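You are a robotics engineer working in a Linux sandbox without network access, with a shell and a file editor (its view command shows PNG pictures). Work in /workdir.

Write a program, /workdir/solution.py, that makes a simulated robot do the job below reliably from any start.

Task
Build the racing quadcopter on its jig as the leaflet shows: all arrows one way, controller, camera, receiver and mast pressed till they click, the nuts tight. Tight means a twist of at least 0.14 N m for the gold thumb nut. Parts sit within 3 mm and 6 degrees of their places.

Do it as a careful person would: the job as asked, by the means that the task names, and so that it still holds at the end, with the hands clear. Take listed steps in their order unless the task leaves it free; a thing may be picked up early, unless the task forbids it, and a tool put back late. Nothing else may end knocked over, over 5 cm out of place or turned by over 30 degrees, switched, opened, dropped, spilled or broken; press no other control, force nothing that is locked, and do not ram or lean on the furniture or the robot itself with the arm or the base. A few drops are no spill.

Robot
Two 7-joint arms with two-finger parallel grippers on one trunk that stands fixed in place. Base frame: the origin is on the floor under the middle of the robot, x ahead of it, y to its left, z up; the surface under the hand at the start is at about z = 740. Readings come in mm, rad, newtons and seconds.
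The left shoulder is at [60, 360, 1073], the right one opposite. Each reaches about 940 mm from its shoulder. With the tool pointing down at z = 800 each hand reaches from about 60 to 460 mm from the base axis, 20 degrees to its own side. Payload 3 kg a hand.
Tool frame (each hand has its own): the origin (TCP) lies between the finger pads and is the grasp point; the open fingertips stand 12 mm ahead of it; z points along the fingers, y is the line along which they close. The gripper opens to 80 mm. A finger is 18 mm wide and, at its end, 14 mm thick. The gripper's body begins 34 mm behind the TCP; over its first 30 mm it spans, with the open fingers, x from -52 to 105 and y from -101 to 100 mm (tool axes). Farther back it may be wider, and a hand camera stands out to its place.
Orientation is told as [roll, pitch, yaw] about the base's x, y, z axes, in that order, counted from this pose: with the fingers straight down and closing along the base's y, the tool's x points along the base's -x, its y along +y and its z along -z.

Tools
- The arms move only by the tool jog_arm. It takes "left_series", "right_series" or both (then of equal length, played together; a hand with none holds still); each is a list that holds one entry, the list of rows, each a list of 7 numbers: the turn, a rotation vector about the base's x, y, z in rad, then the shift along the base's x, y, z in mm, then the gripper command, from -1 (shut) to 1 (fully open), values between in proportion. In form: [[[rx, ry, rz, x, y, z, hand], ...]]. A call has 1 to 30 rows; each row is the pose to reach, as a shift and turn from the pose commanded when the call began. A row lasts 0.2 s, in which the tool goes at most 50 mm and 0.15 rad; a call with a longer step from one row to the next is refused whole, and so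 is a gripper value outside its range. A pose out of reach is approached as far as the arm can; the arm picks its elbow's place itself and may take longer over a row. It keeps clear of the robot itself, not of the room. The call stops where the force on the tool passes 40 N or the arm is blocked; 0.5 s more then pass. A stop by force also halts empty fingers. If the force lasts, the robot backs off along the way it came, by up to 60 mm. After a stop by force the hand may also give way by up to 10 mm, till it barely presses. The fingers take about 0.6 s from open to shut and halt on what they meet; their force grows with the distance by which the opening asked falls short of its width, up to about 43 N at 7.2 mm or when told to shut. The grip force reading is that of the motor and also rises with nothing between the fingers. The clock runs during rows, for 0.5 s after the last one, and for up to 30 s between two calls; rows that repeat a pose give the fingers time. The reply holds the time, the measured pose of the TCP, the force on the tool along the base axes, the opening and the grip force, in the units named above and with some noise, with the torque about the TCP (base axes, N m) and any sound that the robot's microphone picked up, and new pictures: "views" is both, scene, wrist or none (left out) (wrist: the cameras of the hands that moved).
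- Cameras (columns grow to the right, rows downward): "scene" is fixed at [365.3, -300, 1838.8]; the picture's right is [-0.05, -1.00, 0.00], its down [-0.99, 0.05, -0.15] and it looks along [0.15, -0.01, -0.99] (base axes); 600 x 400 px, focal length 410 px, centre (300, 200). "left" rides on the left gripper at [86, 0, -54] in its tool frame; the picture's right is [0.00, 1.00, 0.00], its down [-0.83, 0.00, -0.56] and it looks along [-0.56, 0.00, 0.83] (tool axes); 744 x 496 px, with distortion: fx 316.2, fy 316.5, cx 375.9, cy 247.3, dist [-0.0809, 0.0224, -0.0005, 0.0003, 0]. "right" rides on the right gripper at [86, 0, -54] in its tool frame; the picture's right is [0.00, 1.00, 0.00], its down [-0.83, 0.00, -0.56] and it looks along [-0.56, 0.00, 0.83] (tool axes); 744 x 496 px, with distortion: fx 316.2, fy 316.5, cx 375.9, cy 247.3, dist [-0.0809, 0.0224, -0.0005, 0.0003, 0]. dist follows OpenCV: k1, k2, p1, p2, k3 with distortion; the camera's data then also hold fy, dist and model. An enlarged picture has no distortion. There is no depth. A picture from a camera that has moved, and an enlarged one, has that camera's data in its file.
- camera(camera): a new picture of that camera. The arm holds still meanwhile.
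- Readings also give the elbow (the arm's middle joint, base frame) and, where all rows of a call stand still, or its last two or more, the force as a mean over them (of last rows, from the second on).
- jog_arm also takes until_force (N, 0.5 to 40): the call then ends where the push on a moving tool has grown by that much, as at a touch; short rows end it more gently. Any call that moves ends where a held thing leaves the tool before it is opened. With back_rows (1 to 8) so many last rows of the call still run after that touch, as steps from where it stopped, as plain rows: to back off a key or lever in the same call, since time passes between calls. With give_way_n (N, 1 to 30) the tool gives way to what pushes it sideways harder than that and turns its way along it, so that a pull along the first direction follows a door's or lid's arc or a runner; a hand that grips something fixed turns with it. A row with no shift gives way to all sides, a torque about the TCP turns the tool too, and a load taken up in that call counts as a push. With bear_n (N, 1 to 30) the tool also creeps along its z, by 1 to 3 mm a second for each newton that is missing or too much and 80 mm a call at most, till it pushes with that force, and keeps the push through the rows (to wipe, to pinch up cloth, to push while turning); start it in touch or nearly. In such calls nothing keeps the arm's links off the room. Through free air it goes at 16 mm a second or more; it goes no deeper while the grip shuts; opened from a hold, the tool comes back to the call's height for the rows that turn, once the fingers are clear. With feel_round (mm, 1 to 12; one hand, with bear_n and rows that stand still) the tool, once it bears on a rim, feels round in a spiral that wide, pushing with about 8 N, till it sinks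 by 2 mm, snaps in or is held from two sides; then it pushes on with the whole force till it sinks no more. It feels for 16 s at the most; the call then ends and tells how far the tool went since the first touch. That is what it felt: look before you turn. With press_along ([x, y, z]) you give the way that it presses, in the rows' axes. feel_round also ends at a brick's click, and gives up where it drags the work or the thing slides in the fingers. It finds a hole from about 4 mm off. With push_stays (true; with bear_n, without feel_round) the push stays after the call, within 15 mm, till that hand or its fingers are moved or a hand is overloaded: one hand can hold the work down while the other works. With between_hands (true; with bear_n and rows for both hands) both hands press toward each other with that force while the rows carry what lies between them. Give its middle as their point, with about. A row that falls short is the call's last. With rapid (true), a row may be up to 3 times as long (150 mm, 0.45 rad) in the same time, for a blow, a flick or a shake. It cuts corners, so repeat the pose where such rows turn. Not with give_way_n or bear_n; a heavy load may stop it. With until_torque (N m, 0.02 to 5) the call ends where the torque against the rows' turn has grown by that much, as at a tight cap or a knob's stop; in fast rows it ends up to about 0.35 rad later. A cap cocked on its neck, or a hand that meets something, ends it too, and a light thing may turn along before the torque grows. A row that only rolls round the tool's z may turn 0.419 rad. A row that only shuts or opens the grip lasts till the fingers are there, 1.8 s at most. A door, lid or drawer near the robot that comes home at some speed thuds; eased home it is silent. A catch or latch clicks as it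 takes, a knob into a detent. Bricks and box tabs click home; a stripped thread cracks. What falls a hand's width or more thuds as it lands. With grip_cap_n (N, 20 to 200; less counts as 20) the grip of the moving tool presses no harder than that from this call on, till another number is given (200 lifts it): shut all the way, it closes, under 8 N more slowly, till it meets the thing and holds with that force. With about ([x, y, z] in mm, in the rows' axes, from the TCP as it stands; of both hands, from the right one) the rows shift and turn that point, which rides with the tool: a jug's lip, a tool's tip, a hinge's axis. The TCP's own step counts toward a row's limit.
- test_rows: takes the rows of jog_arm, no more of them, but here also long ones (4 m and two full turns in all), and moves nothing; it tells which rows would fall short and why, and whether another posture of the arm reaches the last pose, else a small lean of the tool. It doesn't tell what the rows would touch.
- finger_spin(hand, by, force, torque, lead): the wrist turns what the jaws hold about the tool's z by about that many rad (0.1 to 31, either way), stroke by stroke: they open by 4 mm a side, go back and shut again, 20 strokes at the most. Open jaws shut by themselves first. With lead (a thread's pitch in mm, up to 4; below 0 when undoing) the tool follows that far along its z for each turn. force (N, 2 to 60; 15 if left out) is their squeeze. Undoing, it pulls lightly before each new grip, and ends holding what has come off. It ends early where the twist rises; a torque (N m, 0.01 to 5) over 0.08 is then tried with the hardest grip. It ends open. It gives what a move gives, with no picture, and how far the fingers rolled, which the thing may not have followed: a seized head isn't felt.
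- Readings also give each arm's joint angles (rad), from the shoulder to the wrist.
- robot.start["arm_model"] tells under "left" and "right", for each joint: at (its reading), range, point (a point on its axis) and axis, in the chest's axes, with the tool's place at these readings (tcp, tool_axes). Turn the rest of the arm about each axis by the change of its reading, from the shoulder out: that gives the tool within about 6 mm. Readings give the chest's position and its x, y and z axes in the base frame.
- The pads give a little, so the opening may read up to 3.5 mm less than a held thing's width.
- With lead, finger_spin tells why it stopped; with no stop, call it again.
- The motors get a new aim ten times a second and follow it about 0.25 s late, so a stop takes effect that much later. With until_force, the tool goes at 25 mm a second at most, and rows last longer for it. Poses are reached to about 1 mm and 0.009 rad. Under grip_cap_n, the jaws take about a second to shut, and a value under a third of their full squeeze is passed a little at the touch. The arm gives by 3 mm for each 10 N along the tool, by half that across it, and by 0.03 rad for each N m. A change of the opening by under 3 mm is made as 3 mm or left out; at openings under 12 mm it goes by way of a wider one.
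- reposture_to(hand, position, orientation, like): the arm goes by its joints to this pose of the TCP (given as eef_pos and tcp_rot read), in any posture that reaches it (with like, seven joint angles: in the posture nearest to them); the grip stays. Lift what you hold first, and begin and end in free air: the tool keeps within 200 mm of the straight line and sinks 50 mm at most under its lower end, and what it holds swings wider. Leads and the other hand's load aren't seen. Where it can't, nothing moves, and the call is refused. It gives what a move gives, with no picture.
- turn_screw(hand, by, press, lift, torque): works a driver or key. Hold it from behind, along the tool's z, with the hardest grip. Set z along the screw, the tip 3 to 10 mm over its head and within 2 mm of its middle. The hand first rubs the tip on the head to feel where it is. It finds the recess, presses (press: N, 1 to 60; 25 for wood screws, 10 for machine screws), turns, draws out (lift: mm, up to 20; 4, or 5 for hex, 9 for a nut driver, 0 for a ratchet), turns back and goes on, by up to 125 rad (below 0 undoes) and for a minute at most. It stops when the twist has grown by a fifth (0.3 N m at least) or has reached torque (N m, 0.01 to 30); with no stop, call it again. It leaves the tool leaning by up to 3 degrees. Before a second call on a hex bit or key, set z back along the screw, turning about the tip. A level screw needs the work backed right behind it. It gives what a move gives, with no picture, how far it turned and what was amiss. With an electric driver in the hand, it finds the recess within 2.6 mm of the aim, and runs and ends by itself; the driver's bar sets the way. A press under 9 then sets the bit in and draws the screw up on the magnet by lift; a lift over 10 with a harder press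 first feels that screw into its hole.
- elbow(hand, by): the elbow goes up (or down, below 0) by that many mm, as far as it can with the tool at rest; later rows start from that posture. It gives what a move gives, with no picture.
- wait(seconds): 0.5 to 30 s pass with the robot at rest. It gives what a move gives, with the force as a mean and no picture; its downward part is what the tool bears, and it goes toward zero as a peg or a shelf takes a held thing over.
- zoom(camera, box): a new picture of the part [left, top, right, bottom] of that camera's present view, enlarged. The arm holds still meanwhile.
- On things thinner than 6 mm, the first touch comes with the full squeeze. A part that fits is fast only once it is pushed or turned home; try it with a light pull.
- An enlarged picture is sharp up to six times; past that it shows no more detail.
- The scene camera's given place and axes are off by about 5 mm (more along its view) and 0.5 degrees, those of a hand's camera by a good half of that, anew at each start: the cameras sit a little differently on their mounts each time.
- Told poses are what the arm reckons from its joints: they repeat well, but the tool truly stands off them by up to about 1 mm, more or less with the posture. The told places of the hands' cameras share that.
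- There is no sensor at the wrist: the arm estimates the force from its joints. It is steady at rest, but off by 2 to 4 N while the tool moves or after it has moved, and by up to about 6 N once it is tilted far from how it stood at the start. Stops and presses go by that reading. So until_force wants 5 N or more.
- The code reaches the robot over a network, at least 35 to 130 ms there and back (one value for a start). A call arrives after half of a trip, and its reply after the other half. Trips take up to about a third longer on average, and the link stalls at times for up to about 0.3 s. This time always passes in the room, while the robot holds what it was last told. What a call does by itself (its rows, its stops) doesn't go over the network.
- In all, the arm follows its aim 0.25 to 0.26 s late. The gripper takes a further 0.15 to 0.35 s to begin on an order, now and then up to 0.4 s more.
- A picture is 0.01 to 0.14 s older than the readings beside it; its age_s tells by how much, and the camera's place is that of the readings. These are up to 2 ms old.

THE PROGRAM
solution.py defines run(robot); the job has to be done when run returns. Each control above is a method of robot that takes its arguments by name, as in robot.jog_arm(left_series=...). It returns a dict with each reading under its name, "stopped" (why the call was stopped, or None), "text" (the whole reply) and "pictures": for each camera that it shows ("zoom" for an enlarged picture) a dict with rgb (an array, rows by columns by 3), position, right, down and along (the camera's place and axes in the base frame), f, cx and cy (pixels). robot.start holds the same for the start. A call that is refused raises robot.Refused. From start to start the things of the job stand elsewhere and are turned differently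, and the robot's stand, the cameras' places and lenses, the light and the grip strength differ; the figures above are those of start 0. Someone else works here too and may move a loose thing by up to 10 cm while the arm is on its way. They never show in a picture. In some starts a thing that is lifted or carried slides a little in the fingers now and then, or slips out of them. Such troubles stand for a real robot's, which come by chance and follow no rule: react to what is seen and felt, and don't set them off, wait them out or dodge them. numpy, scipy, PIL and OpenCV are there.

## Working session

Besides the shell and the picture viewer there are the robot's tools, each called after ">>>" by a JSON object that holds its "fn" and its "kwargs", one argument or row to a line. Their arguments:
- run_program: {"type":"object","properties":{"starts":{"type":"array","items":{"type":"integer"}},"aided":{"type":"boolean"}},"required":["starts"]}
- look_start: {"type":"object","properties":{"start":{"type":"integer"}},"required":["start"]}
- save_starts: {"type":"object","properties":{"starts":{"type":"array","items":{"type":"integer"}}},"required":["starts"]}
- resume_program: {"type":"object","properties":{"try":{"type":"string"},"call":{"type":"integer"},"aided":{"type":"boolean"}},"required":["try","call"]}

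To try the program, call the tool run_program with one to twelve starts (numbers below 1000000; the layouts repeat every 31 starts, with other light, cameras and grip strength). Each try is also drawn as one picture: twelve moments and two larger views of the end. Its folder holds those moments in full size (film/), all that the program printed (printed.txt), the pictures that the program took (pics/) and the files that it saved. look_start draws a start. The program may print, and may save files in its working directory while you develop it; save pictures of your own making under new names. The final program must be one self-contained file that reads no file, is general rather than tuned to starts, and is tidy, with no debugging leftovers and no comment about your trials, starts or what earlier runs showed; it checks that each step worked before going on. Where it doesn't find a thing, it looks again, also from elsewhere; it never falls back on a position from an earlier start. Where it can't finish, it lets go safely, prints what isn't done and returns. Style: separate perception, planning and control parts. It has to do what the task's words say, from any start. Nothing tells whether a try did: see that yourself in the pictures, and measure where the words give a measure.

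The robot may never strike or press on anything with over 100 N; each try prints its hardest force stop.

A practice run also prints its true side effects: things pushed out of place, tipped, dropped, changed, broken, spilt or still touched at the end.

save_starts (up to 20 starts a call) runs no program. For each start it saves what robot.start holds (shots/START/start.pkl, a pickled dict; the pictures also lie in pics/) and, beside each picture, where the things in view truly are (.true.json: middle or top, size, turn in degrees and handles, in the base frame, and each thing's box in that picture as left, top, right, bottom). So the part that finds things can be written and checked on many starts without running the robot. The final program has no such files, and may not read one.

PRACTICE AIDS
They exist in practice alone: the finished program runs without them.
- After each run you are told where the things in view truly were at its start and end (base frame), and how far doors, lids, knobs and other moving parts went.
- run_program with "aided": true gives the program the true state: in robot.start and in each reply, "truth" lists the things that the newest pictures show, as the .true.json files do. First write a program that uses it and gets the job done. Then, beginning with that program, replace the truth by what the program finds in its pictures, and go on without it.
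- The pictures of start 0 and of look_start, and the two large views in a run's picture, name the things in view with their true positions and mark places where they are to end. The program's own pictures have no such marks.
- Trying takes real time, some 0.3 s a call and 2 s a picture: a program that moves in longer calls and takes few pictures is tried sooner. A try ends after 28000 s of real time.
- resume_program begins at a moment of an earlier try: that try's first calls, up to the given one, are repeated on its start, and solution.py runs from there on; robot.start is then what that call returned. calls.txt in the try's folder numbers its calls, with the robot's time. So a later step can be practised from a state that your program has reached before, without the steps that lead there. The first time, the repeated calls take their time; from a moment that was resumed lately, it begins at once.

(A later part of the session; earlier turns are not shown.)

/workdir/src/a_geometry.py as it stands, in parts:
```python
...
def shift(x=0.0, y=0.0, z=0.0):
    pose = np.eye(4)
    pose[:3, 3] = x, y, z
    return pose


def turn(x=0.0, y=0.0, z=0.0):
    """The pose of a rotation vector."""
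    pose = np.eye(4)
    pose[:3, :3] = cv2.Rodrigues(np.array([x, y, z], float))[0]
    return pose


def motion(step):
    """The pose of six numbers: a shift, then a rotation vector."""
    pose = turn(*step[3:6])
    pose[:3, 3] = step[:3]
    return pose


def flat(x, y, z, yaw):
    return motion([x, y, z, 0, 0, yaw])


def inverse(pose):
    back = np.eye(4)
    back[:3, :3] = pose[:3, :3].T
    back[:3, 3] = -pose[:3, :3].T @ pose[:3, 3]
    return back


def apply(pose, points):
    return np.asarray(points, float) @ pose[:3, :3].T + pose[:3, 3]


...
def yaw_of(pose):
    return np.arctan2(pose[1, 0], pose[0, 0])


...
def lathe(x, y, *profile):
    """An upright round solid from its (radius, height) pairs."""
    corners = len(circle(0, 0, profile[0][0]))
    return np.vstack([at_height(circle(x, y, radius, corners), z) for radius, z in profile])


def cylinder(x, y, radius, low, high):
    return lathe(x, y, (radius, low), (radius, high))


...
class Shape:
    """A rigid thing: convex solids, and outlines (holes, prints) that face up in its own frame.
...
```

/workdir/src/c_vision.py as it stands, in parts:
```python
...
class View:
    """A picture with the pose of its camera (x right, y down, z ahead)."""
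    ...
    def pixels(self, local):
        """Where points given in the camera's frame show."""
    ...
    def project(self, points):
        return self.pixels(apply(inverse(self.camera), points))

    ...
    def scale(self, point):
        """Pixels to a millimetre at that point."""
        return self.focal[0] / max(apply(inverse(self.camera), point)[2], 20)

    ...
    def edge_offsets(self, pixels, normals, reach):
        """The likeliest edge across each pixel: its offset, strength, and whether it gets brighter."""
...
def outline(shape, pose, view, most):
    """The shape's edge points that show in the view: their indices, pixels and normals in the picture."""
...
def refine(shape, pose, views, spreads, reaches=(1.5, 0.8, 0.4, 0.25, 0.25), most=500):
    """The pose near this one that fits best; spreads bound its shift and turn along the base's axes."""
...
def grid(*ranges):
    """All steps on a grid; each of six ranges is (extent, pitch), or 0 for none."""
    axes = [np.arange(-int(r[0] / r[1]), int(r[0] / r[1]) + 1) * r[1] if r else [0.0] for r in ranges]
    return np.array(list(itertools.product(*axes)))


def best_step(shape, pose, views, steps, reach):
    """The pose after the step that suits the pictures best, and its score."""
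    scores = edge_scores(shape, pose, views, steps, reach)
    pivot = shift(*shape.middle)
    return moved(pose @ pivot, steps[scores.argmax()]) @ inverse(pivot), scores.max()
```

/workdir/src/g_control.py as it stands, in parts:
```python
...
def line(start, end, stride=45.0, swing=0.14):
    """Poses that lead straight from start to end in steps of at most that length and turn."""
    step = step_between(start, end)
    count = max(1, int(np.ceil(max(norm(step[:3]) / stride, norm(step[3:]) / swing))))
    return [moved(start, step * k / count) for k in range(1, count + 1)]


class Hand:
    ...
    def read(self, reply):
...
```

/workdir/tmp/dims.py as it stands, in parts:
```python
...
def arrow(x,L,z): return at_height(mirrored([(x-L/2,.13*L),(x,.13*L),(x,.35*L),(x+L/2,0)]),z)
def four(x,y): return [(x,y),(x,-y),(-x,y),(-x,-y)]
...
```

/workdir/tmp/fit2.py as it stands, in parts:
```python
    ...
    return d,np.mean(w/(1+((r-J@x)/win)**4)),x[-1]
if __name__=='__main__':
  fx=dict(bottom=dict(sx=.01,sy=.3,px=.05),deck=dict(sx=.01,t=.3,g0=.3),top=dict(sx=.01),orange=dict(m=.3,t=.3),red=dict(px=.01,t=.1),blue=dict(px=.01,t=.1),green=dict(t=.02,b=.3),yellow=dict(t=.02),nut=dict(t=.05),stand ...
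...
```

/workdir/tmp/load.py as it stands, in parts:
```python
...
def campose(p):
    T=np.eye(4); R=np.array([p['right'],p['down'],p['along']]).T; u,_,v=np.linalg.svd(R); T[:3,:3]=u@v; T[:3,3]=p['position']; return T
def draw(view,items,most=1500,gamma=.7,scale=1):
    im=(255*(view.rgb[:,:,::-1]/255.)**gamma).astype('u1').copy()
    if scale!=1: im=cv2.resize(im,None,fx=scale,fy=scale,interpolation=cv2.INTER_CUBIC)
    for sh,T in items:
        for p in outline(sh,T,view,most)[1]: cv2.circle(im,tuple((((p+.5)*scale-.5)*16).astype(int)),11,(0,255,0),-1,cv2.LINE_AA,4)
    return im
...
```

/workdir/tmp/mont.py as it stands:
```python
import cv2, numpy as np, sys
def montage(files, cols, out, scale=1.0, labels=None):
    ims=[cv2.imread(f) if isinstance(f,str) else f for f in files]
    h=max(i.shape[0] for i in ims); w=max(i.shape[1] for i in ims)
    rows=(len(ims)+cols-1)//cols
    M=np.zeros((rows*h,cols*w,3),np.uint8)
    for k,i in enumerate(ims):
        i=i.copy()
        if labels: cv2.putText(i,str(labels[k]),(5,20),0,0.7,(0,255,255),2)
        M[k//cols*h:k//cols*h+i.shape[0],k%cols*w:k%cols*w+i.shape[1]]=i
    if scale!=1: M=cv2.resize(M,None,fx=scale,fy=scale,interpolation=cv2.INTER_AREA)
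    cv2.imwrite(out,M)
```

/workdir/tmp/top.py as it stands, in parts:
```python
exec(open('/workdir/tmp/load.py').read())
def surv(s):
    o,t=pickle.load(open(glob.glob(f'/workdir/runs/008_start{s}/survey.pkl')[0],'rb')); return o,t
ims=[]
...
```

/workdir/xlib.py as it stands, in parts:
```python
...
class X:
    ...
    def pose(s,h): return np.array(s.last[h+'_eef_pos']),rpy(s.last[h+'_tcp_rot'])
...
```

View /workdir/tmp/m.png

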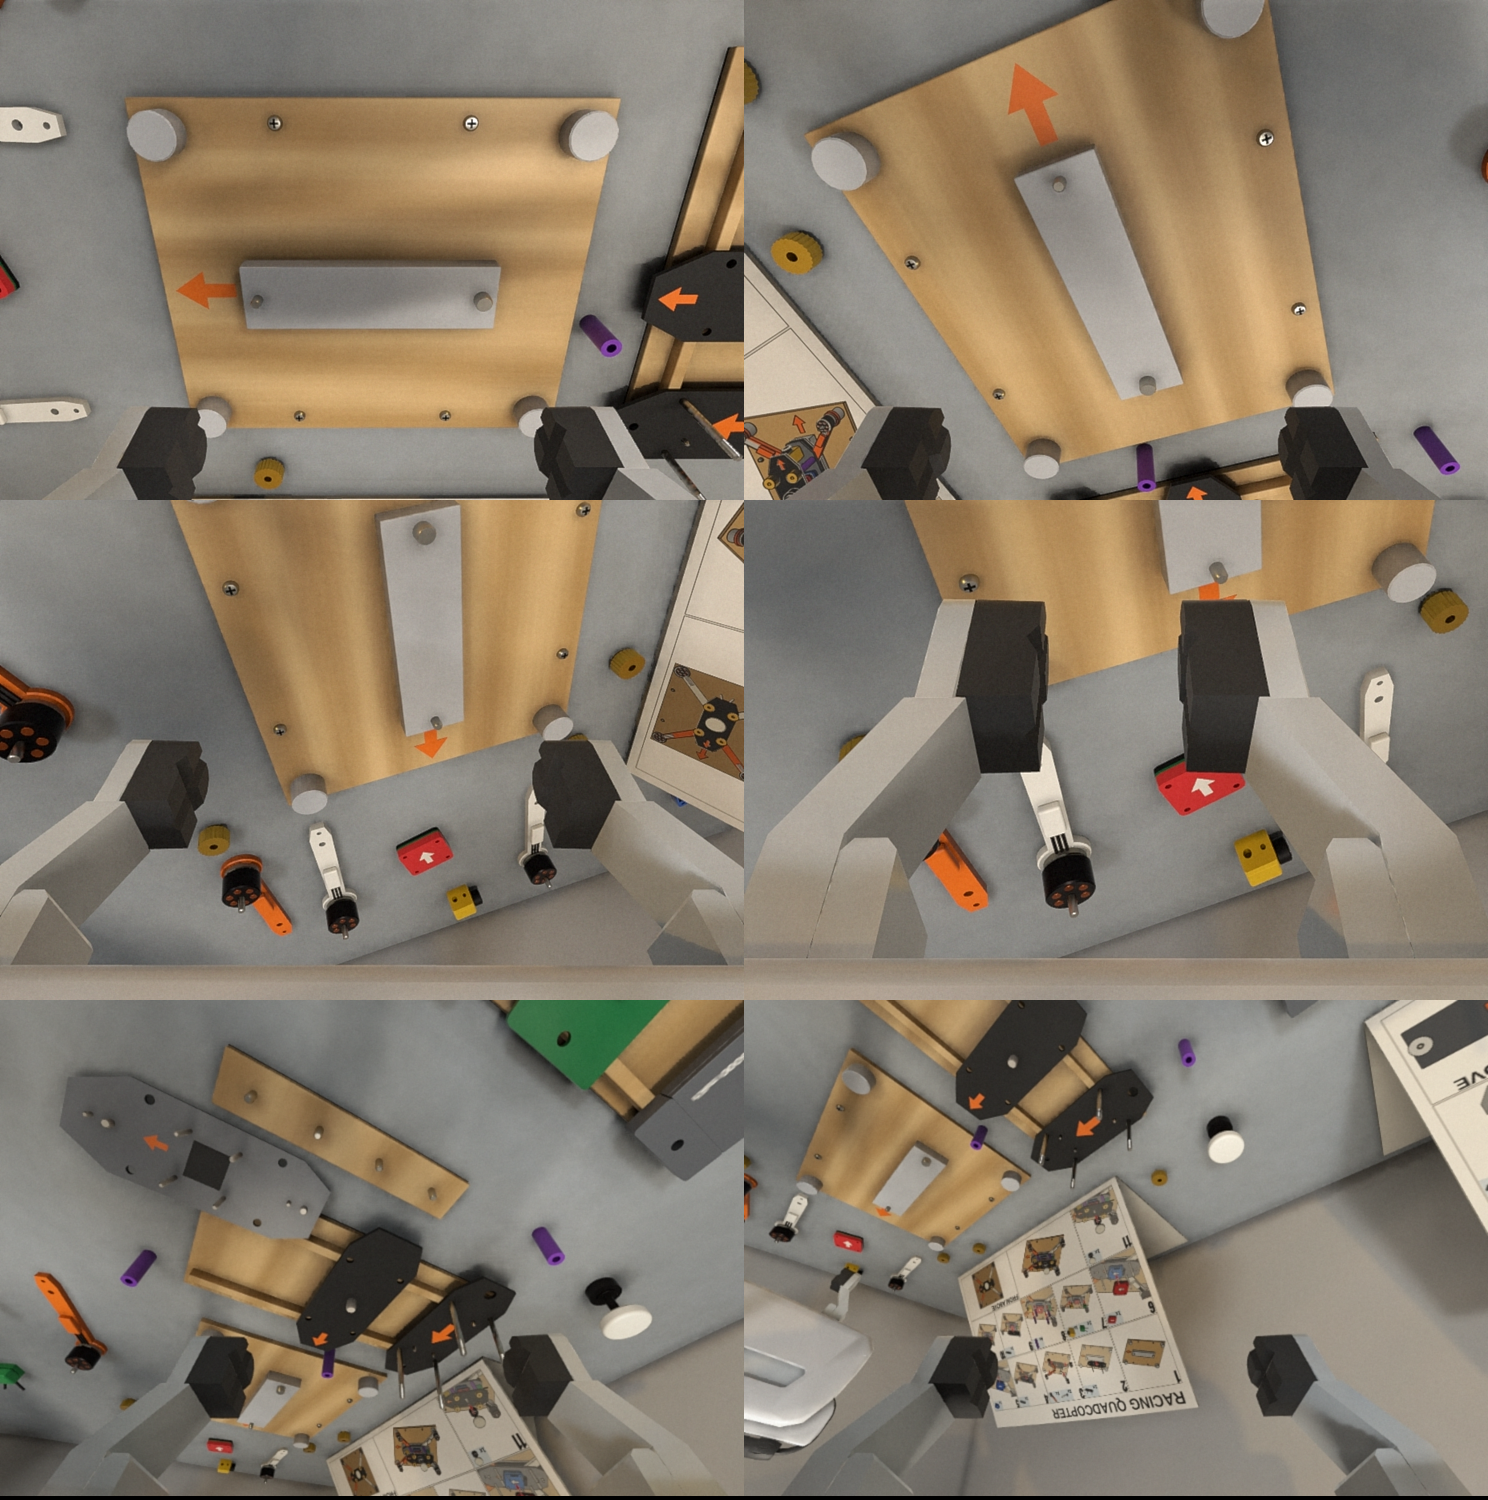

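```bash
cd /workdir; cat > tmp/joint.py <<'E'
exec(open('/workdir/tmp/load.py').read())
def joint(P,SD,sights,reaches,most=1200):
    """P: dict name->array. sights: (build(P)->(solids,marks), view, place(P)->pose in camera frame, dimkeys, posekeys)"""
    P={k:np.atleast_1d(np.array(v,float)) for k,v in P.items()}; P0={k:v.copy() for k,v in P.items()}
    idx={};n=0
    for k,v in P.items(): idx[k]=n; n+=len(v)
    sd=np.r_[np.concatenate([np.broadcast_to(SD.get(k,1.),P[k].shape) for k in P]),np.full(len(sights),.4)]
    def bump(k,j,e): Q=dict(P); Q[k]=P[k].copy(); Q[k][j]+=e; return Q
    def S(Q): return {k:(v[0] if len(v)==1 else v) for k,v in Q.items()}
    for reach in reaches:
        J=[];r=[];w=[];win=[];cache={}
        for a,(build,v,place,dk,pk) in enumerate(sights):
            if build not in cache:
                so,ma=build(S(P)); sh=Shape([(None,s) for s in so],[(None,m) for m in ma]); dV={}
                for k in dk: so,ma=build(S(bump(k,0,1e-3))); dV[k]=(np.vstack(list(so)+list(ma))-sh.corners)*1e3
                cache[build]=sh,dV
            sh,dV=cache[build]; T=place(S(P)); seen,px,nr=outline(sh,v.camera@T,v,most)
            W=np.clip(reach*v.scale(apply(v.camera@T,sh.middle)),1.2,25); off,st,pol=v.edge_offsets(px,nr,W); X=sh.points[seen]; j=np.zeros((len(seen),len(sd)))
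            for k in dk:
                dP=dV[k][sh.ends[seen,0]]*(1-sh.share[seen])+dV[k][sh.ends[seen,1]]*sh.share[seen]
                j[:,idx[k]]+=((v.pixels(apply(T,X+1e-3*dP))-px)*nr).sum(1)*1e3
            for k in pk:
                for c in range(len(P[k])): j[:,idx[k]+c]+=((v.pixels(apply(place(S(bump(k,c,1e-5))),X))-px)*nr).sum(1)*1e5
            j[:,n+a]=pol; J.append(j);r.append(off);w.append(st**2/(st**2+.015**2));win.append(np.full(len(seen),W))
        cuts=np.cumsum([len(x) for x in r])[:-1]
        J,r,w,win=np.vstack(J),np.concatenate(r),np.concatenate(w),np.concatenate(win)
        x0=np.r_[np.concatenate([P[k]-P0[k] for k in P]),np.zeros(len(sights))]; x=np.zeros(len(sd))
        for tol in (1,.6,.4,.4):
            ww=w/(1+((r-J@x)/(tol*win))**2)**2/4; H=J.T@(J*ww[:,None])+np.diag(1/sd**2); x=np.linalg.solve(H,J.T@(ww*r)-x0/sd**2)
        for k in P: P[k]=P[k]+x[idx[k]:idx[k]+len(P[k])]
    return S(P),[float(s.mean()) for s in np.split(w/(1+((r-J@x)/win)**4),cuts)],x[n:]
def xz(out,y0,y1): return np.array([(x,y,z) for x,z in out for y in (y0,y1)])
def prof(a,z0,z1,c,e): return [(-a,z0),(a,z0),(a,z1-c),(a-e,z1),(e-a,z1),(-a,z1-c)]
def finger(d):
    pad=xz(prof(d['a'],d['z0'],d['z1'],d['c'],d['e']),d['g0'],d['g1'])
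    tip=xz(prof(d['a'],d['z0'],d['z1'],d['c'],d['e']),d['g1'],d['g2'])
    slant=np.array([(s*x,y,z) for s in(1,-1) for x,y,z in [(d['a'],d['g3'],d['z0']),(d['a'],d['g4'],d['z0']),(d['b'],d['h2'],d['zt']),(d['b'],d['h1'],d['zt'])]])
    return [pad,tip,slant]
FD=dict(a=8.7,z0=-5.1,z1=12,c=2,e=2,g0=.6,g1=9.86,g2=14.76,g3=8.55,g4=16.1,b=10.75,h1=18.1,h2=26,zt=-22.9)
def fingers(w): return lambda d:([apply(turn(0,0,a)@shift(0,w/2,0),s) for a in (0,np.pi) for s in finger(d)],[])
JD=dict(A=124.5,B=106.3,x0=-71.8,x1=74.6,W=20,H=18,p0=-63,p1=66,r0=5,r1=3,ph=24,sx=107.9,sy=89.9,sr=12,sh=21,ax=100,al=36,t=6,kx=55,ky=96,kr=4.3,kz=7)
def jig(d):
    return ([box(-d['A'],d['A'],-d['B'],d['B'],0,d['t']),box(d['x0'],d['x1'],-d['W'],d['W'],d['t'],d['H']),lathe(d['p0'],0,(d['r0'],d['H']),(d['r0'],d['ph']-.8),(d['r0']-.8,d['ph'])),lathe(d['p1'],0,(d['r1'],d['H']),(d['r1'],d['ph']-.8),(d['r1']-.8,d['ph']))]
      +[cylinder(x,y,d['sr'],d['t'],d['sh']) for x,y in four(d['sx'],d['sy'])],[arrow(d['ax'],d['al'],d['t'])])
if __name__=='__main__':
    JIG={33:(645,-220),47:(640,-120),40:(645,-220),42:(645,-222)}
    P={**FD,**JD}; SD=dict(z1=.01,t=.02,c=.3,e=.3,r0=.3,r1=.3,H=.5); sights=[]; show=[]
    FS=Shape([(None,s) for s in fingers(80)(FD)[0]])
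    for s,(jx,jy) in JIG.items():
        out=pickle.load(open(f'runs/009_start{s}/survey.pkl','rb')); M=out[0]['mount']
        vs=[View(x['pic'],x['pose']@M,[(FS,x['pose'])]) for x in out[:6]]
        T=best_step(SHAPES['jig'],flat(jx,jy,740,-np.pi/2),vs[::2],grid((21,3),(21,3),0,0,0,(.09,.03)),3)[0]
        f=refine(SHAPES['jig'],T,vs,[3,3,3,.002,.002,.02],(4,3,2,1.5)); print(s,f.pose[:3,3],yaw_of(f.pose)/DEG,f.score)
        P[f'm{s}']=np.zeros(6); SD[f'm{s}']=[3,3,3,.006,.006,.006]; P[f'j{s}']=np.r_[f.pose[:3,3],yaw_of(f.pose)]; SD[f'j{s}']=[3,3,3,.02]
        for k in range(6):
            e=f'e{s}_{k//2}'; P[e]=np.zeros(6); SD[e]=[.3,.3,.3,.001,.001,.001]
            sights.append((jig,vs[k],lambda p,s=s,e=e,T=out[k]['pose'],M=M:inverse(T@motion(p[e])@M@motion(p[f'm{s}']))@flat(*p[f'j{s}']),list(JD),[f'm{s}',f'j{s}',e]))
        fs=[x for x in out if x['name']=='finger'][:3]
        v=View(fs[0]['pic'],M); g=grid((6,.4),(6,.4),(4,2),0,0,0); g[:,:3]=g[:,:3]@M[:3,:3].T
        F=refine(FS,best_step(FS,np.eye(4),[v],g,.3)[0],[v],[2,2,2,.001,.001,.001],(1,.6,.4)).pose
        P[f'm{s}'][:3]=(inverse(M)@inverse(F)@M)[:3,3]; print(P[f'm{s}'])
        for x in fs:
            sights.append((fingers(x['w']),View(x['pic'],M),lambda p,s=s,M=M:inverse(M@motion(p[f'm{s}'])),list(FD),[f'm{s}']))
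    R,sc,b=joint(P,SD,sights,[2,1.5,1,.8,.6,.4,.3,.3])
    print(' '.join(f'{k}={R[k]:.2f}' for k in FD)); print(' '.join(f'{k}={R[k]:.2f}' for k in JD)); print(np.array(sc)); print(b)
    for k in R:
        if k[0] in 'mje' and k[1:3].isdigit(): print(k,R[k]*([1,1,1,1e3,1e3,1e3] if k[0]!='j' else 1))
    ims=[]
    for k in (1,3,6,8):
        bu,v,pl,_,_=sights[k]; so,ma=bu(R); ims.append(draw(v,[(Shape([(None,s) for s in so],[(None,m) for m in ma]),v.camera@pl(R))]))
    montage(ims,2,'tmp/m.png'); pickle.dump(R,open('tmp/joint.pkl','wb'))
E
time python3 tmp/joint.py
```

```text
33 [ 649.7  -218.94  738.09] -89.77760616062311 0.8552505860339337
[-0.54  0.33 -4.13  0.    0.    0.  ]
47 [ 653.49 -121.56  741.05] -90.05825045720603 0.5753697910572401
[ 2.35 -1.41  4.24  0.    0.    0.  ]
40 [ 649.67 -220.63  743.12] -89.96891943382714 0.8662057960538412
[-0.28 -2.04  3.71  0.    0.    0.  ]
42 [ 650.23 -219.    737.6 ] -90.10829739634043 0.7112754338823867
[ 1.76  0.07 -3.97  0.    0.    0.  ]
a=8.53 z0=-5.22 z1=12.00 c=2.08 e=2.22 g0=-0.08 g1=9.44 g2=14.32 g3=8.09 g4=15.62 b=10.62 h1=17.44 h2=25.14 zt=-22.49
A=124.26 B=106.29 x0=-71.73 x1=74.60 W=19.81 H=17.59 p0=-63.02 p1=65.83 r0=4.89 r1=3.00 ph=24.70 sx=107.46 sy=89.57 sr=11.74 sh=20.57 ax=99.71 al=35.74 t=6.00 kx=55.00 ky=96.00 kr=4.30 kz=7.00
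[0.9  0.9  0.85 0.85 0.93 0.94 0.67 0.65 0.7  0.34 0.32 0.87 0.9  0.92 0.89 0.76 0.68 0.81 0.89 0.91 0.85 0.87 0.9  0.89 0.69 0.65 0.7  0.9  0.89 0.86 0.87 0.93 0.89
 0.66 0.65 0.7 ]
[-0.04 -0.07 -0.03 -0.03 -0.02  0.03 -0.09 -0.15 -0.23  0.07  0.02  0.04  0.03  0.03  0.06 -0.1  -0.07 -0.18 -0.11 -0.09 -0.13 -0.1  -0.03 -0.05 -0.04 -0.13 -0.3  -0.03
 -0.06 -0.01 -0.01 -0.    0.   -0.09 -0.14 -0.21]
m33 [-0.33  1.03 -3.45  2.63 -1.35  0.22]
j33 [ 649.95 -219.82  740.     -1.57]
e33_0 [-0.32  0.12 -0.08 -0.07 -0.29 -0.58]
e33_1 [ 0.06  0.14  0.07 -0.4   0.07  0.26]
e33_2 [-0.08  0.19 -0.02 -0.1   0.16  0.08]
m47 [ 3.72  0.47  7.7   0.58  0.43 -4.93]
j47 [ 650.71 -120.04  740.19   -1.57]
e47_0 [ 0.66  0.1   0.19 -0.17  1.19 -0.04]
e47_1 [-0.1  -0.48 -0.1   0.26 -0.87 -0.02]
e47_2 [ 0.2  -0.1   0.02 -0.06 -0.16  0.27]
m40 [-0.34 -1.76  4.37 -2.06  0.08 -1.03]
j40 [ 649.95 -219.9   739.88   -1.57]
e40_0 [-0.12 -0.13 -0.01  0.48  0.21 -0.48]
e40_1 [-0.11  0.14 -0.25 -0.19 -0.16  0.27]
e40_2 [-0.01  0.06  0.2  -0.2  -0.05  0.22]
m42 [ 1.46  0.71 -3.24  1.45  1.92 -1.65]
j42 [ 649.79 -219.93  739.85   -1.57]
e42_0 [-0.23  0.14 -0.09 -0.35 -0.3  -0.33]
e42_1 [ 0.26  0.19 -0.   -0.19  0.29 -0.28]
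e42_2 [-0.02 -0.05  0.09  0.45  0.07  0.47]
real	0m6.552s
user	0m7.884s
sys	0m0.666s
```

View /workdir/tmp/m.png

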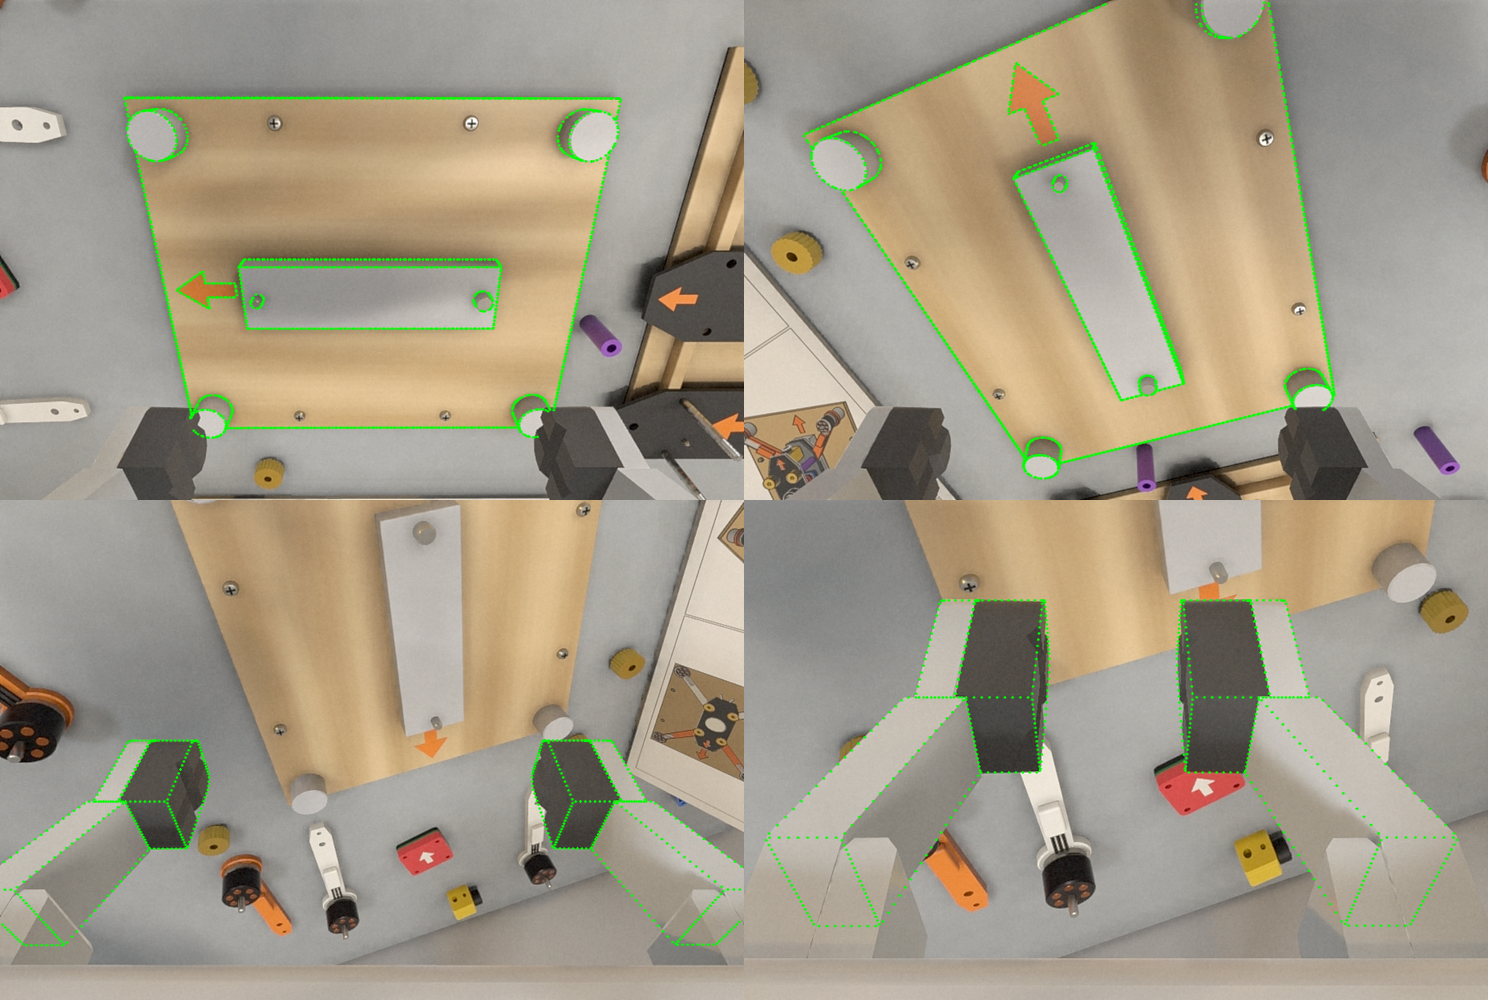

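```bash
cd /workdir; cat > tmp/joint2.py <<'E'
src=open('/workdir/tmp/joint.py').read(); exec(src[:src.index("if __name__")])
R0=pickle.load(open('tmp/joint.pkl','rb'))
def run(freef,fix={},starts=(33,47,40,42)):
    P={k:v for k,v in R0.items() if k in FD or k in JD}; SD=dict(z1=.01,t=.02,c=.3,e=.3,r0=.3,r1=.3,H=.5); sights=[]
    for k,v in fix.items(): P[k]=v; SD[k]=.002
    FS=Shape([(None,s) for s in fingers(80)(FD)[0]])
    for s in starts:
        out=pickle.load(open(f'runs/009_start{s}/survey.pkl','rb')); M=out[0]['mount']
        P[f'm{s}']=R0[f'm{s}']; SD[f'm{s}']=[3,3,3,.006,.006,.006]; P[f'j{s}']=np.array([650,-120 if s==47 else -220,740,-np.pi/2]); SD[f'j{s}']=[3,3,3,.02]
        P[f'f{s}']=0.; SD[f'f{s}']=.01 if freef else 1e-6
        Z=lambda p,s=s:np.diag([1+p[f'f{s}'],1+p[f'f{s}'],1,1])
        for k in range(6):
            e=f'e{s}_{k//2}'; P[e]=np.zeros(6); SD[e]=[.3,.3,.3,.001,.001,.001]
            sights.append((jig,View(out[k]['pic'],np.eye(4),[(FS,inverse(M@motion(R0[f'm{s}'])))]),lambda p,s=s,e=e,T=out[k]['pose'],M=M,Z=Z:Z(p)@inverse(T@motion(p[e])@M@motion(p[f'm{s}']))@flat(*p[f'j{s}']),list(JD),[f'm{s}',f'j{s}',e,f'f{s}']))
        for x in [x for x in out if x['name']=='finger'][:3]:
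            sights.append((fingers(x['w']),View(x['pic'],np.eye(4)),lambda p,s=s,M=M,Z=Z:Z(p)@inverse(M@motion(p[f'm{s}'])),list(FD),[f'm{s}',f'f{s}']))
    R,sc,b=joint(P,SD,sights,[2,2,1.5,1,.8,.6,.4,.3,.3])
    print(' '.join(f'{k}={R[k]:.2f}' for k in FD)); print(' '.join(f'{k}={R[k]:.2f}' for k in JD)); print(np.mean(sc),np.min(sc))
    for s in starts: print(s,R[f'm{s}']*[1,1,1,1e3,1e3,1e3],R[f'j{s}'][:3],round(R[f'f{s}']*100,2),np.sqrt(np.mean([R[f'e{s}_{k}']**2 for k in range(3)],0))*[1,1,1,1e3,1e3,1e3])
    return R
run(False); run(True); R=run(False,dict(sx=107.88,sy=89.88,p0=-63,p1=66)); pickle.dump(R,open('tmp/joint2.pkl','wb'))
E
time python3 tmp/joint2.py
```

```text
a=8.53 z0=-5.32 z1=12.00 c=2.16 e=2.35 g0=-0.09 g1=9.43 g2=14.30 g3=8.08 g4=15.61 b=10.61 h1=17.38 h2=25.06 zt=-22.48
A=124.31 B=106.33 x0=-71.75 x1=74.63 W=19.81 H=17.58 p0=-62.98 p1=65.84 r0=4.87 r1=3.00 ph=24.86 sx=107.52 sy=89.62 sr=11.74 sh=20.57 ax=99.76 al=35.75 t=6.00 kx=55.00 ky=96.00 kr=4.30 kz=7.00
0.8267503697011416 0.6497210835664752
33 [-0.32  1.11 -3.52  2.81 -1.4   0.3 ] [ 649.97 -219.79  739.98] 0.0 [0.17 0.15 0.06 0.24 0.2  0.36]
47 [ 3.58  0.4   7.75 -1.25  1.71 -5.72] [ 650.12 -119.76  740.18] -0.0 [0.08 0.08 0.04 0.1  0.07 0.43]
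40 [-0.35 -1.68  4.32 -1.91  0.19 -1.07] [ 649.95 -219.85  739.84] -0.0 [0.07 0.1  0.18 0.3  0.19 0.36]
42 [ 1.45  0.79 -3.29  1.6   2.   -1.65] [ 649.8  -219.89  739.84] -0.0 [0.2  0.15 0.08 0.36 0.24 0.37]
a=8.53 z0=-5.32 z1=12.00 c=2.16 e=2.35 g0=-0.09 g1=9.43 g2=14.30 g3=8.08 g4=15.61 b=10.61 h1=17.38 h2=25.06 zt=-22.47
A=124.34 B=106.35 x0=-71.77 x1=74.64 W=19.82 H=17.57 p0=-63.02 p1=65.86 r0=4.87 r1=3.00 ph=24.82 sx=107.53 sy=89.63 sr=11.74 sh=20.58 ax=99.78 al=35.75 t=6.00 kx=55.00 ky=96.00 kr=4.30 kz=7.00
0.8263718758161953 0.6496581198972821
33 [-0.33  1.1  -3.64  2.74 -1.35  0.27] [ 649.99 -219.73  739.78] 0.13 [0.14 0.14 0.07 0.25 0.17 0.39]
47 [ 3.58  0.41  7.83 -1.12  1.72 -5.72] [ 650.11 -119.79  740.26] -0.1 [0.08 0.07 0.04 0.08 0.05 0.44]
40 [-0.35 -1.67  4.36 -1.85  0.19 -1.06] [ 649.95 -219.86  739.85] -0.05 [0.08 0.11 0.18 0.32 0.2  0.38]
42 [ 1.45  0.8  -3.21  1.7   2.01 -1.66] [ 649.78 -219.91  739.9 ] -0.09 [0.2  0.14 0.07 0.35 0.24 0.36]
a=8.54 z0=-5.30 z1=12.00 c=2.14 e=2.31 g0=-0.07 g1=9.45 g2=14.33 g3=8.10 g4=15.64 b=10.62 h1=17.41 h2=25.09 zt=-22.48
A=124.66 B=106.62 x0=-71.90 x1=74.83 W=19.86 H=17.67 p0=-63.00 p1=66.00 r0=4.89 r1=2.99 ph=25.02 sx=107.88 sy=89.88 sr=11.78 sh=20.57 ax=100.04 al=35.86 t=6.00 kx=55.00 ky=96.00 kr=4.30 kz=7.00
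0.8266635506500228 0.6510313057072408
33 [-0.34  1.11 -3.62  3.32 -1.25  0.25] [ 649.99 -219.67  739.37] 0.0 [0.14 0.14 0.08 0.31 0.18 0.38]
47 [ 3.58  0.39  7.66 -0.75  1.76 -5.67] [ 650.16 -119.64  739.58] -0.0 [0.14 0.12 0.06 0.23 0.1  0.45]
40 [-0.36 -1.7   4.21 -1.42  0.29 -1.11] [ 649.98 -219.74  739.24] -0.0 [0.06 0.09 0.18 0.26 0.26 0.4 ]
42 [ 1.43  0.79 -3.39  2.11  2.16 -1.74] [ 649.82 -219.77  739.22] -0.0 [0.21 0.19 0.1  0.5  0.19 0.36]
real	0m14.438s
user	0m20.357s
sys	0m0.916s
```

```bash
cd /workdir; cat > tmp/joint3.py <<'E'
src=open('/workdir/tmp/joint.py').read(); exec(src[:src.index("if __name__")])
FD.update(a=8.53,z0=-5.32,c=2.16,e=2.35,g0=-0.09,g1=9.43,g2=14.30,g3=8.08,g4=15.61,b=10.61,h1=17.38,h2=25.06,zt=-22.48)
JD.update(A=124.31,B=106.33,x0=-71.75,x1=74.63,W=19.81,H=17.58,p0=-63,p1=65.9,r0=4.9,r1=3,ph=24.9,sx=107.52,sy=89.62,sr=11.74,sh=20.57,ax=99.76,al=35.75)
FS=Shape([(None,s) for s in fingers(80)(FD)[0]])
def rack(d): return [box(-d['ra'],d['ra'],-d['rb'],d['rb'],0,d['rt'])]+[box(-d['rl'],d['rl'],s*d['ry']-d['rw'],s*d['ry']+d['rw'],d['rt'],d['rh']) for s in (1,-1)],[]
def strip(d): return [box(-d['sa'],d['sa'],-d['sb'],d['sb'],0,d['st'])]+[cylinder(k*d['sp'],0,d['pr'],d['st'],d['pz']) for k in (-1.5,-.5,.5,1.5)],[]
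def leaf(d): return [np.array([(x,s*d['lw'],z) for s in (1,-1) for x,z in ((0,0),(0,d['l0']),(d['lx'],d['lz']),(d['lb'],0))])],[]
RD=dict(ra=130,rb=62,rt=6,rl=130,ry=44,rw=5,rh=15); SDm=dict(sa=80,sb=15,st=6,sp=40,pr=2.3,pz=18); LD=dict(lw=210,l0=1,lx=130,lz=266,lb=150)
P={**RD,**SDm,**LD}; SD=dict(ra=5,rb=5,rl=5,ry=3,rh=2,sa=3,pz=4,lw=5,lx=20,lz=20,lb=20,sp=2); sights=[]
INIT={33:((645,18,0),(585,130,0)),47:((645,103,0),(590,235,0)),42:((645,20,0),(590,140,0))}
for s in INIT:
    out=pickle.load(open(f'runs/009_start{s}/survey.pkl','rb')); xs=[x for x in out if x['hand']=='left'][1:]; M=xs[0]['mount']; jy=-120 if s==47 else -220
    v=View(xs[0]['pic'],M); g=grid((7,.5),(7,.5),(9,1.5),0,0,0); g[:,:3]=g[:,:3]@M[:3,:3].T
    F=refine(FS,best_step(FS,np.eye(4),[v],g,.3)[0],[v],[2,2,2,.001,.001,.001],(1,.6,.4)).pose; M=inverse(F)@M
    print(s,F[:3,3]); vs=[View(x['pic'],x['pose']@M,[(FS,x['pose'])]) for x in xs]
    o,_=pickle.load(open(f'runs/008_start{s}/survey.pkl','rb')); xs=[x for x in o if x['name']=='survey' and x['hand']=='left']
    from xlib import rpy
    for x in xs:
        T=np.eye(4); T[:3,3],T[:3,:3]=x['pose']; vs.append(View(x['pic'],T@M,[(FS,T)]))
    for name,bu,dd,init in (('r',rack,RD,INIT[s][0]),('s',strip,SDm,INIT[s][1]),('l',leaf,LD,(825,jy,0))):
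        sh=Shape([(None,q) for q in bu(dd)[0]],spacing=2)
        T=best_step(sh,flat(init[0],init[1],740,0),vs,grid((18,2),(18,2),0,0,0,(.12,.02)),2)[0]
        key=f'{name}{s}'; P[key]=np.r_[T[:2,3],yaw_of(T)]; SD[key]=[3,3,.02]
        for v in vs:
            if len(outline(sh,T,v,200)[0])>20: sights.append((bu,v,lambda p,v=v,key=key:inverse(v.camera)@flat(p[key][0],p[key][1],740,p[key][2]),list(dd),[key]))
R,sc,b=joint(P,SD,sights,[12,10,8,6,5,4,3,2,2,1.5,1])
print(' '.join(f'{k}={np.round(v,2)}' for k,v in R.items())); print(np.array(sc))
ims=[]
for v in list(dict.fromkeys([s[1] for s in sights]))[:15]:
    ims.append(draw(v,[(Shape([(None,q) for q in bu(R)[0]],spacing=2),v.camera@pl(R)) for bu,w,pl,_,_ in sights if w is v],500))
montage([ims[k] for k in (0,2,5,7)],2,'tmp/m.png')
E
time python3 tmp/joint3.py
```

```text
33 [ 5.71  1.01 -3.84]
47 [-0.1   2.9  -0.61]
42 [ 0.86 -2.14  2.65]
ra=130.42 rb=57.74 rt=8.61 rl=130.0 ry=40.95 rw=0.02 rh=8.65 sa=80.14 sb=16.33 st=4.45 sp=39.96 pr=1.91 pz=14.17 lw=212.8 l0=1.24 lx=131.72 lz=266.51 lb=144.55 r33=[652.54  13.43   0.  ] s33=[589.78 131.88   0.  ] l33=[ 833.55 -221.     -0.02] r47=[647.76 100.53   0.02] s47=[589.79 231.76  -0.  ] l47=[ 826.61 -122.8    -0.  ] r42=[645.    26.13   0.03] s42=[584.18 141.79   0.03] l42=[ 810.29 -237.71   -0.03]
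[0.45 0.53 0.19 0.47 0.51 0.95 0.71 0.74 0.76 0.62 0.99 0.54 0.4  0.56 0.45 0.59 0.56 0.48 0.62 0.93 0.94 0.88 0.83 0.86 0.79 0.76 0.6  0.63 0.84 0.66 0.76 0.76 0.74
 0.71 0.86 0.74 0.71 0.78 0.69 0.99 0.47 0.32 0.68]
real	0m6.370s
user	0m7.732s
sys	0m0.456s
```

View /workdir/tmp/m.png

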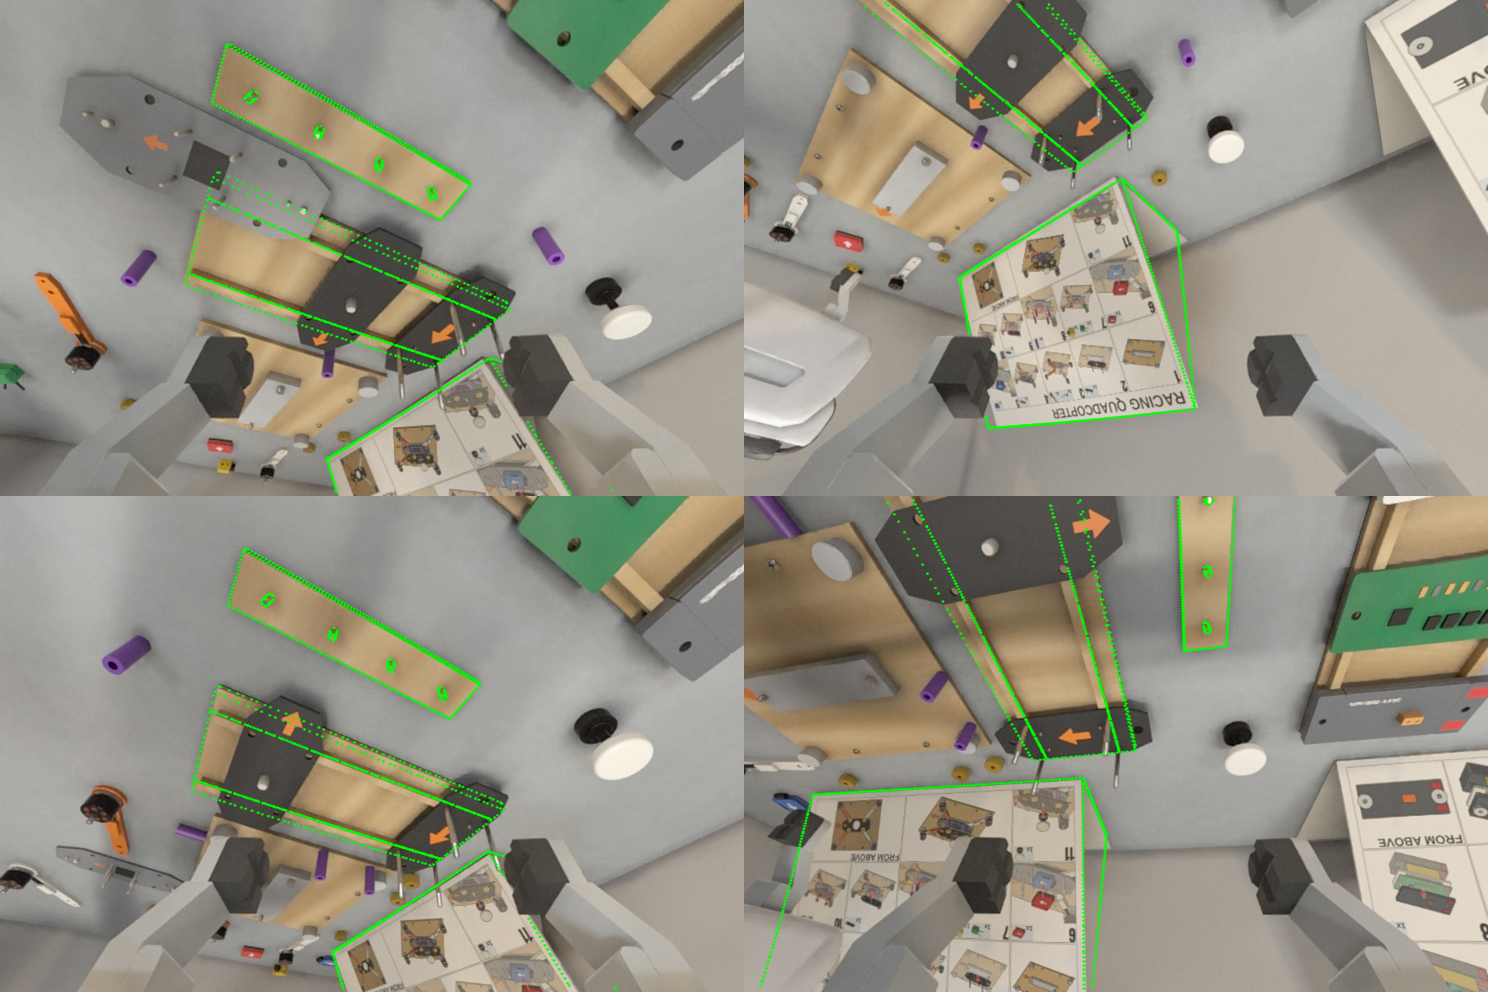

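```bash
cd /workdir; cat > tmp/joint4.py <<'E'
src=open('/workdir/tmp/joint3.py').read(); exec(src[:src.index("P={**RD")])
def views_of(s):
    o,_=pickle.load(open(f'runs/008_start{s}/survey.pkl','rb')); vs=[]
    for side in ('left','right'):
        xs=[x for x in o if x['hand']==side]; fz=[x for x in xs if x['name']=='finger'][0]
        def T(x): A=np.eye(4); A[:3,3],A[:3,:3]=x['pose']; return A
        M=inverse(T(fz))@campose(fz['pic']); v=View(fz['pic'],M); g=grid((7,.5),(7,.5),(9,1.5),0,0,0); g[:,:3]=g[:,:3]@M[:3,:3].T
        F=refine(FS,best_step(FS,np.eye(4),[v],g,.3)[0],[v],[2,2,2,.001,.001,.001],(1,.6,.4)).pose; M=inverse(F)@M
        vs+=[View(x['pic'],T(x)@M,[(FS,T(x))]) for x in xs if x['name']=='survey']
    return vs
if __name__=='__main__':
    vs=views_of(41); ims=[]
    for k in (1,4,5):
      for z in (746,755):
        xs,ys=np.meshgrid(np.arange(790,490,-.5),np.arange(220,40,-.5),indexing='ij'); P=np.c_[xs.ravel(),ys.ravel(),np.full(xs.size,z)]
        im=cv2.remap(vs[k].rgb[:,:,::-1].copy(),vs[k].project(P).reshape(*xs.shape,2).astype('f4'),None,cv2.INTER_CUBIC)
        for g in range(50,220,10): cv2.line(im,((220-g)*2,300),((220-g)*2,306+6*(g%50==0)),(0,255,0))
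        for g in range(500,790,10): cv2.line(im,(0,(790-g)*2),(6+6*(g%50==0),(790-g)*2),(0,255,0))
        ims.append(im)
    montage(ims[::2]+ims[1::2],3,'tmp/m.png',1.2)
E
python3 tmp/joint4.py
```

```text
(no output)
```

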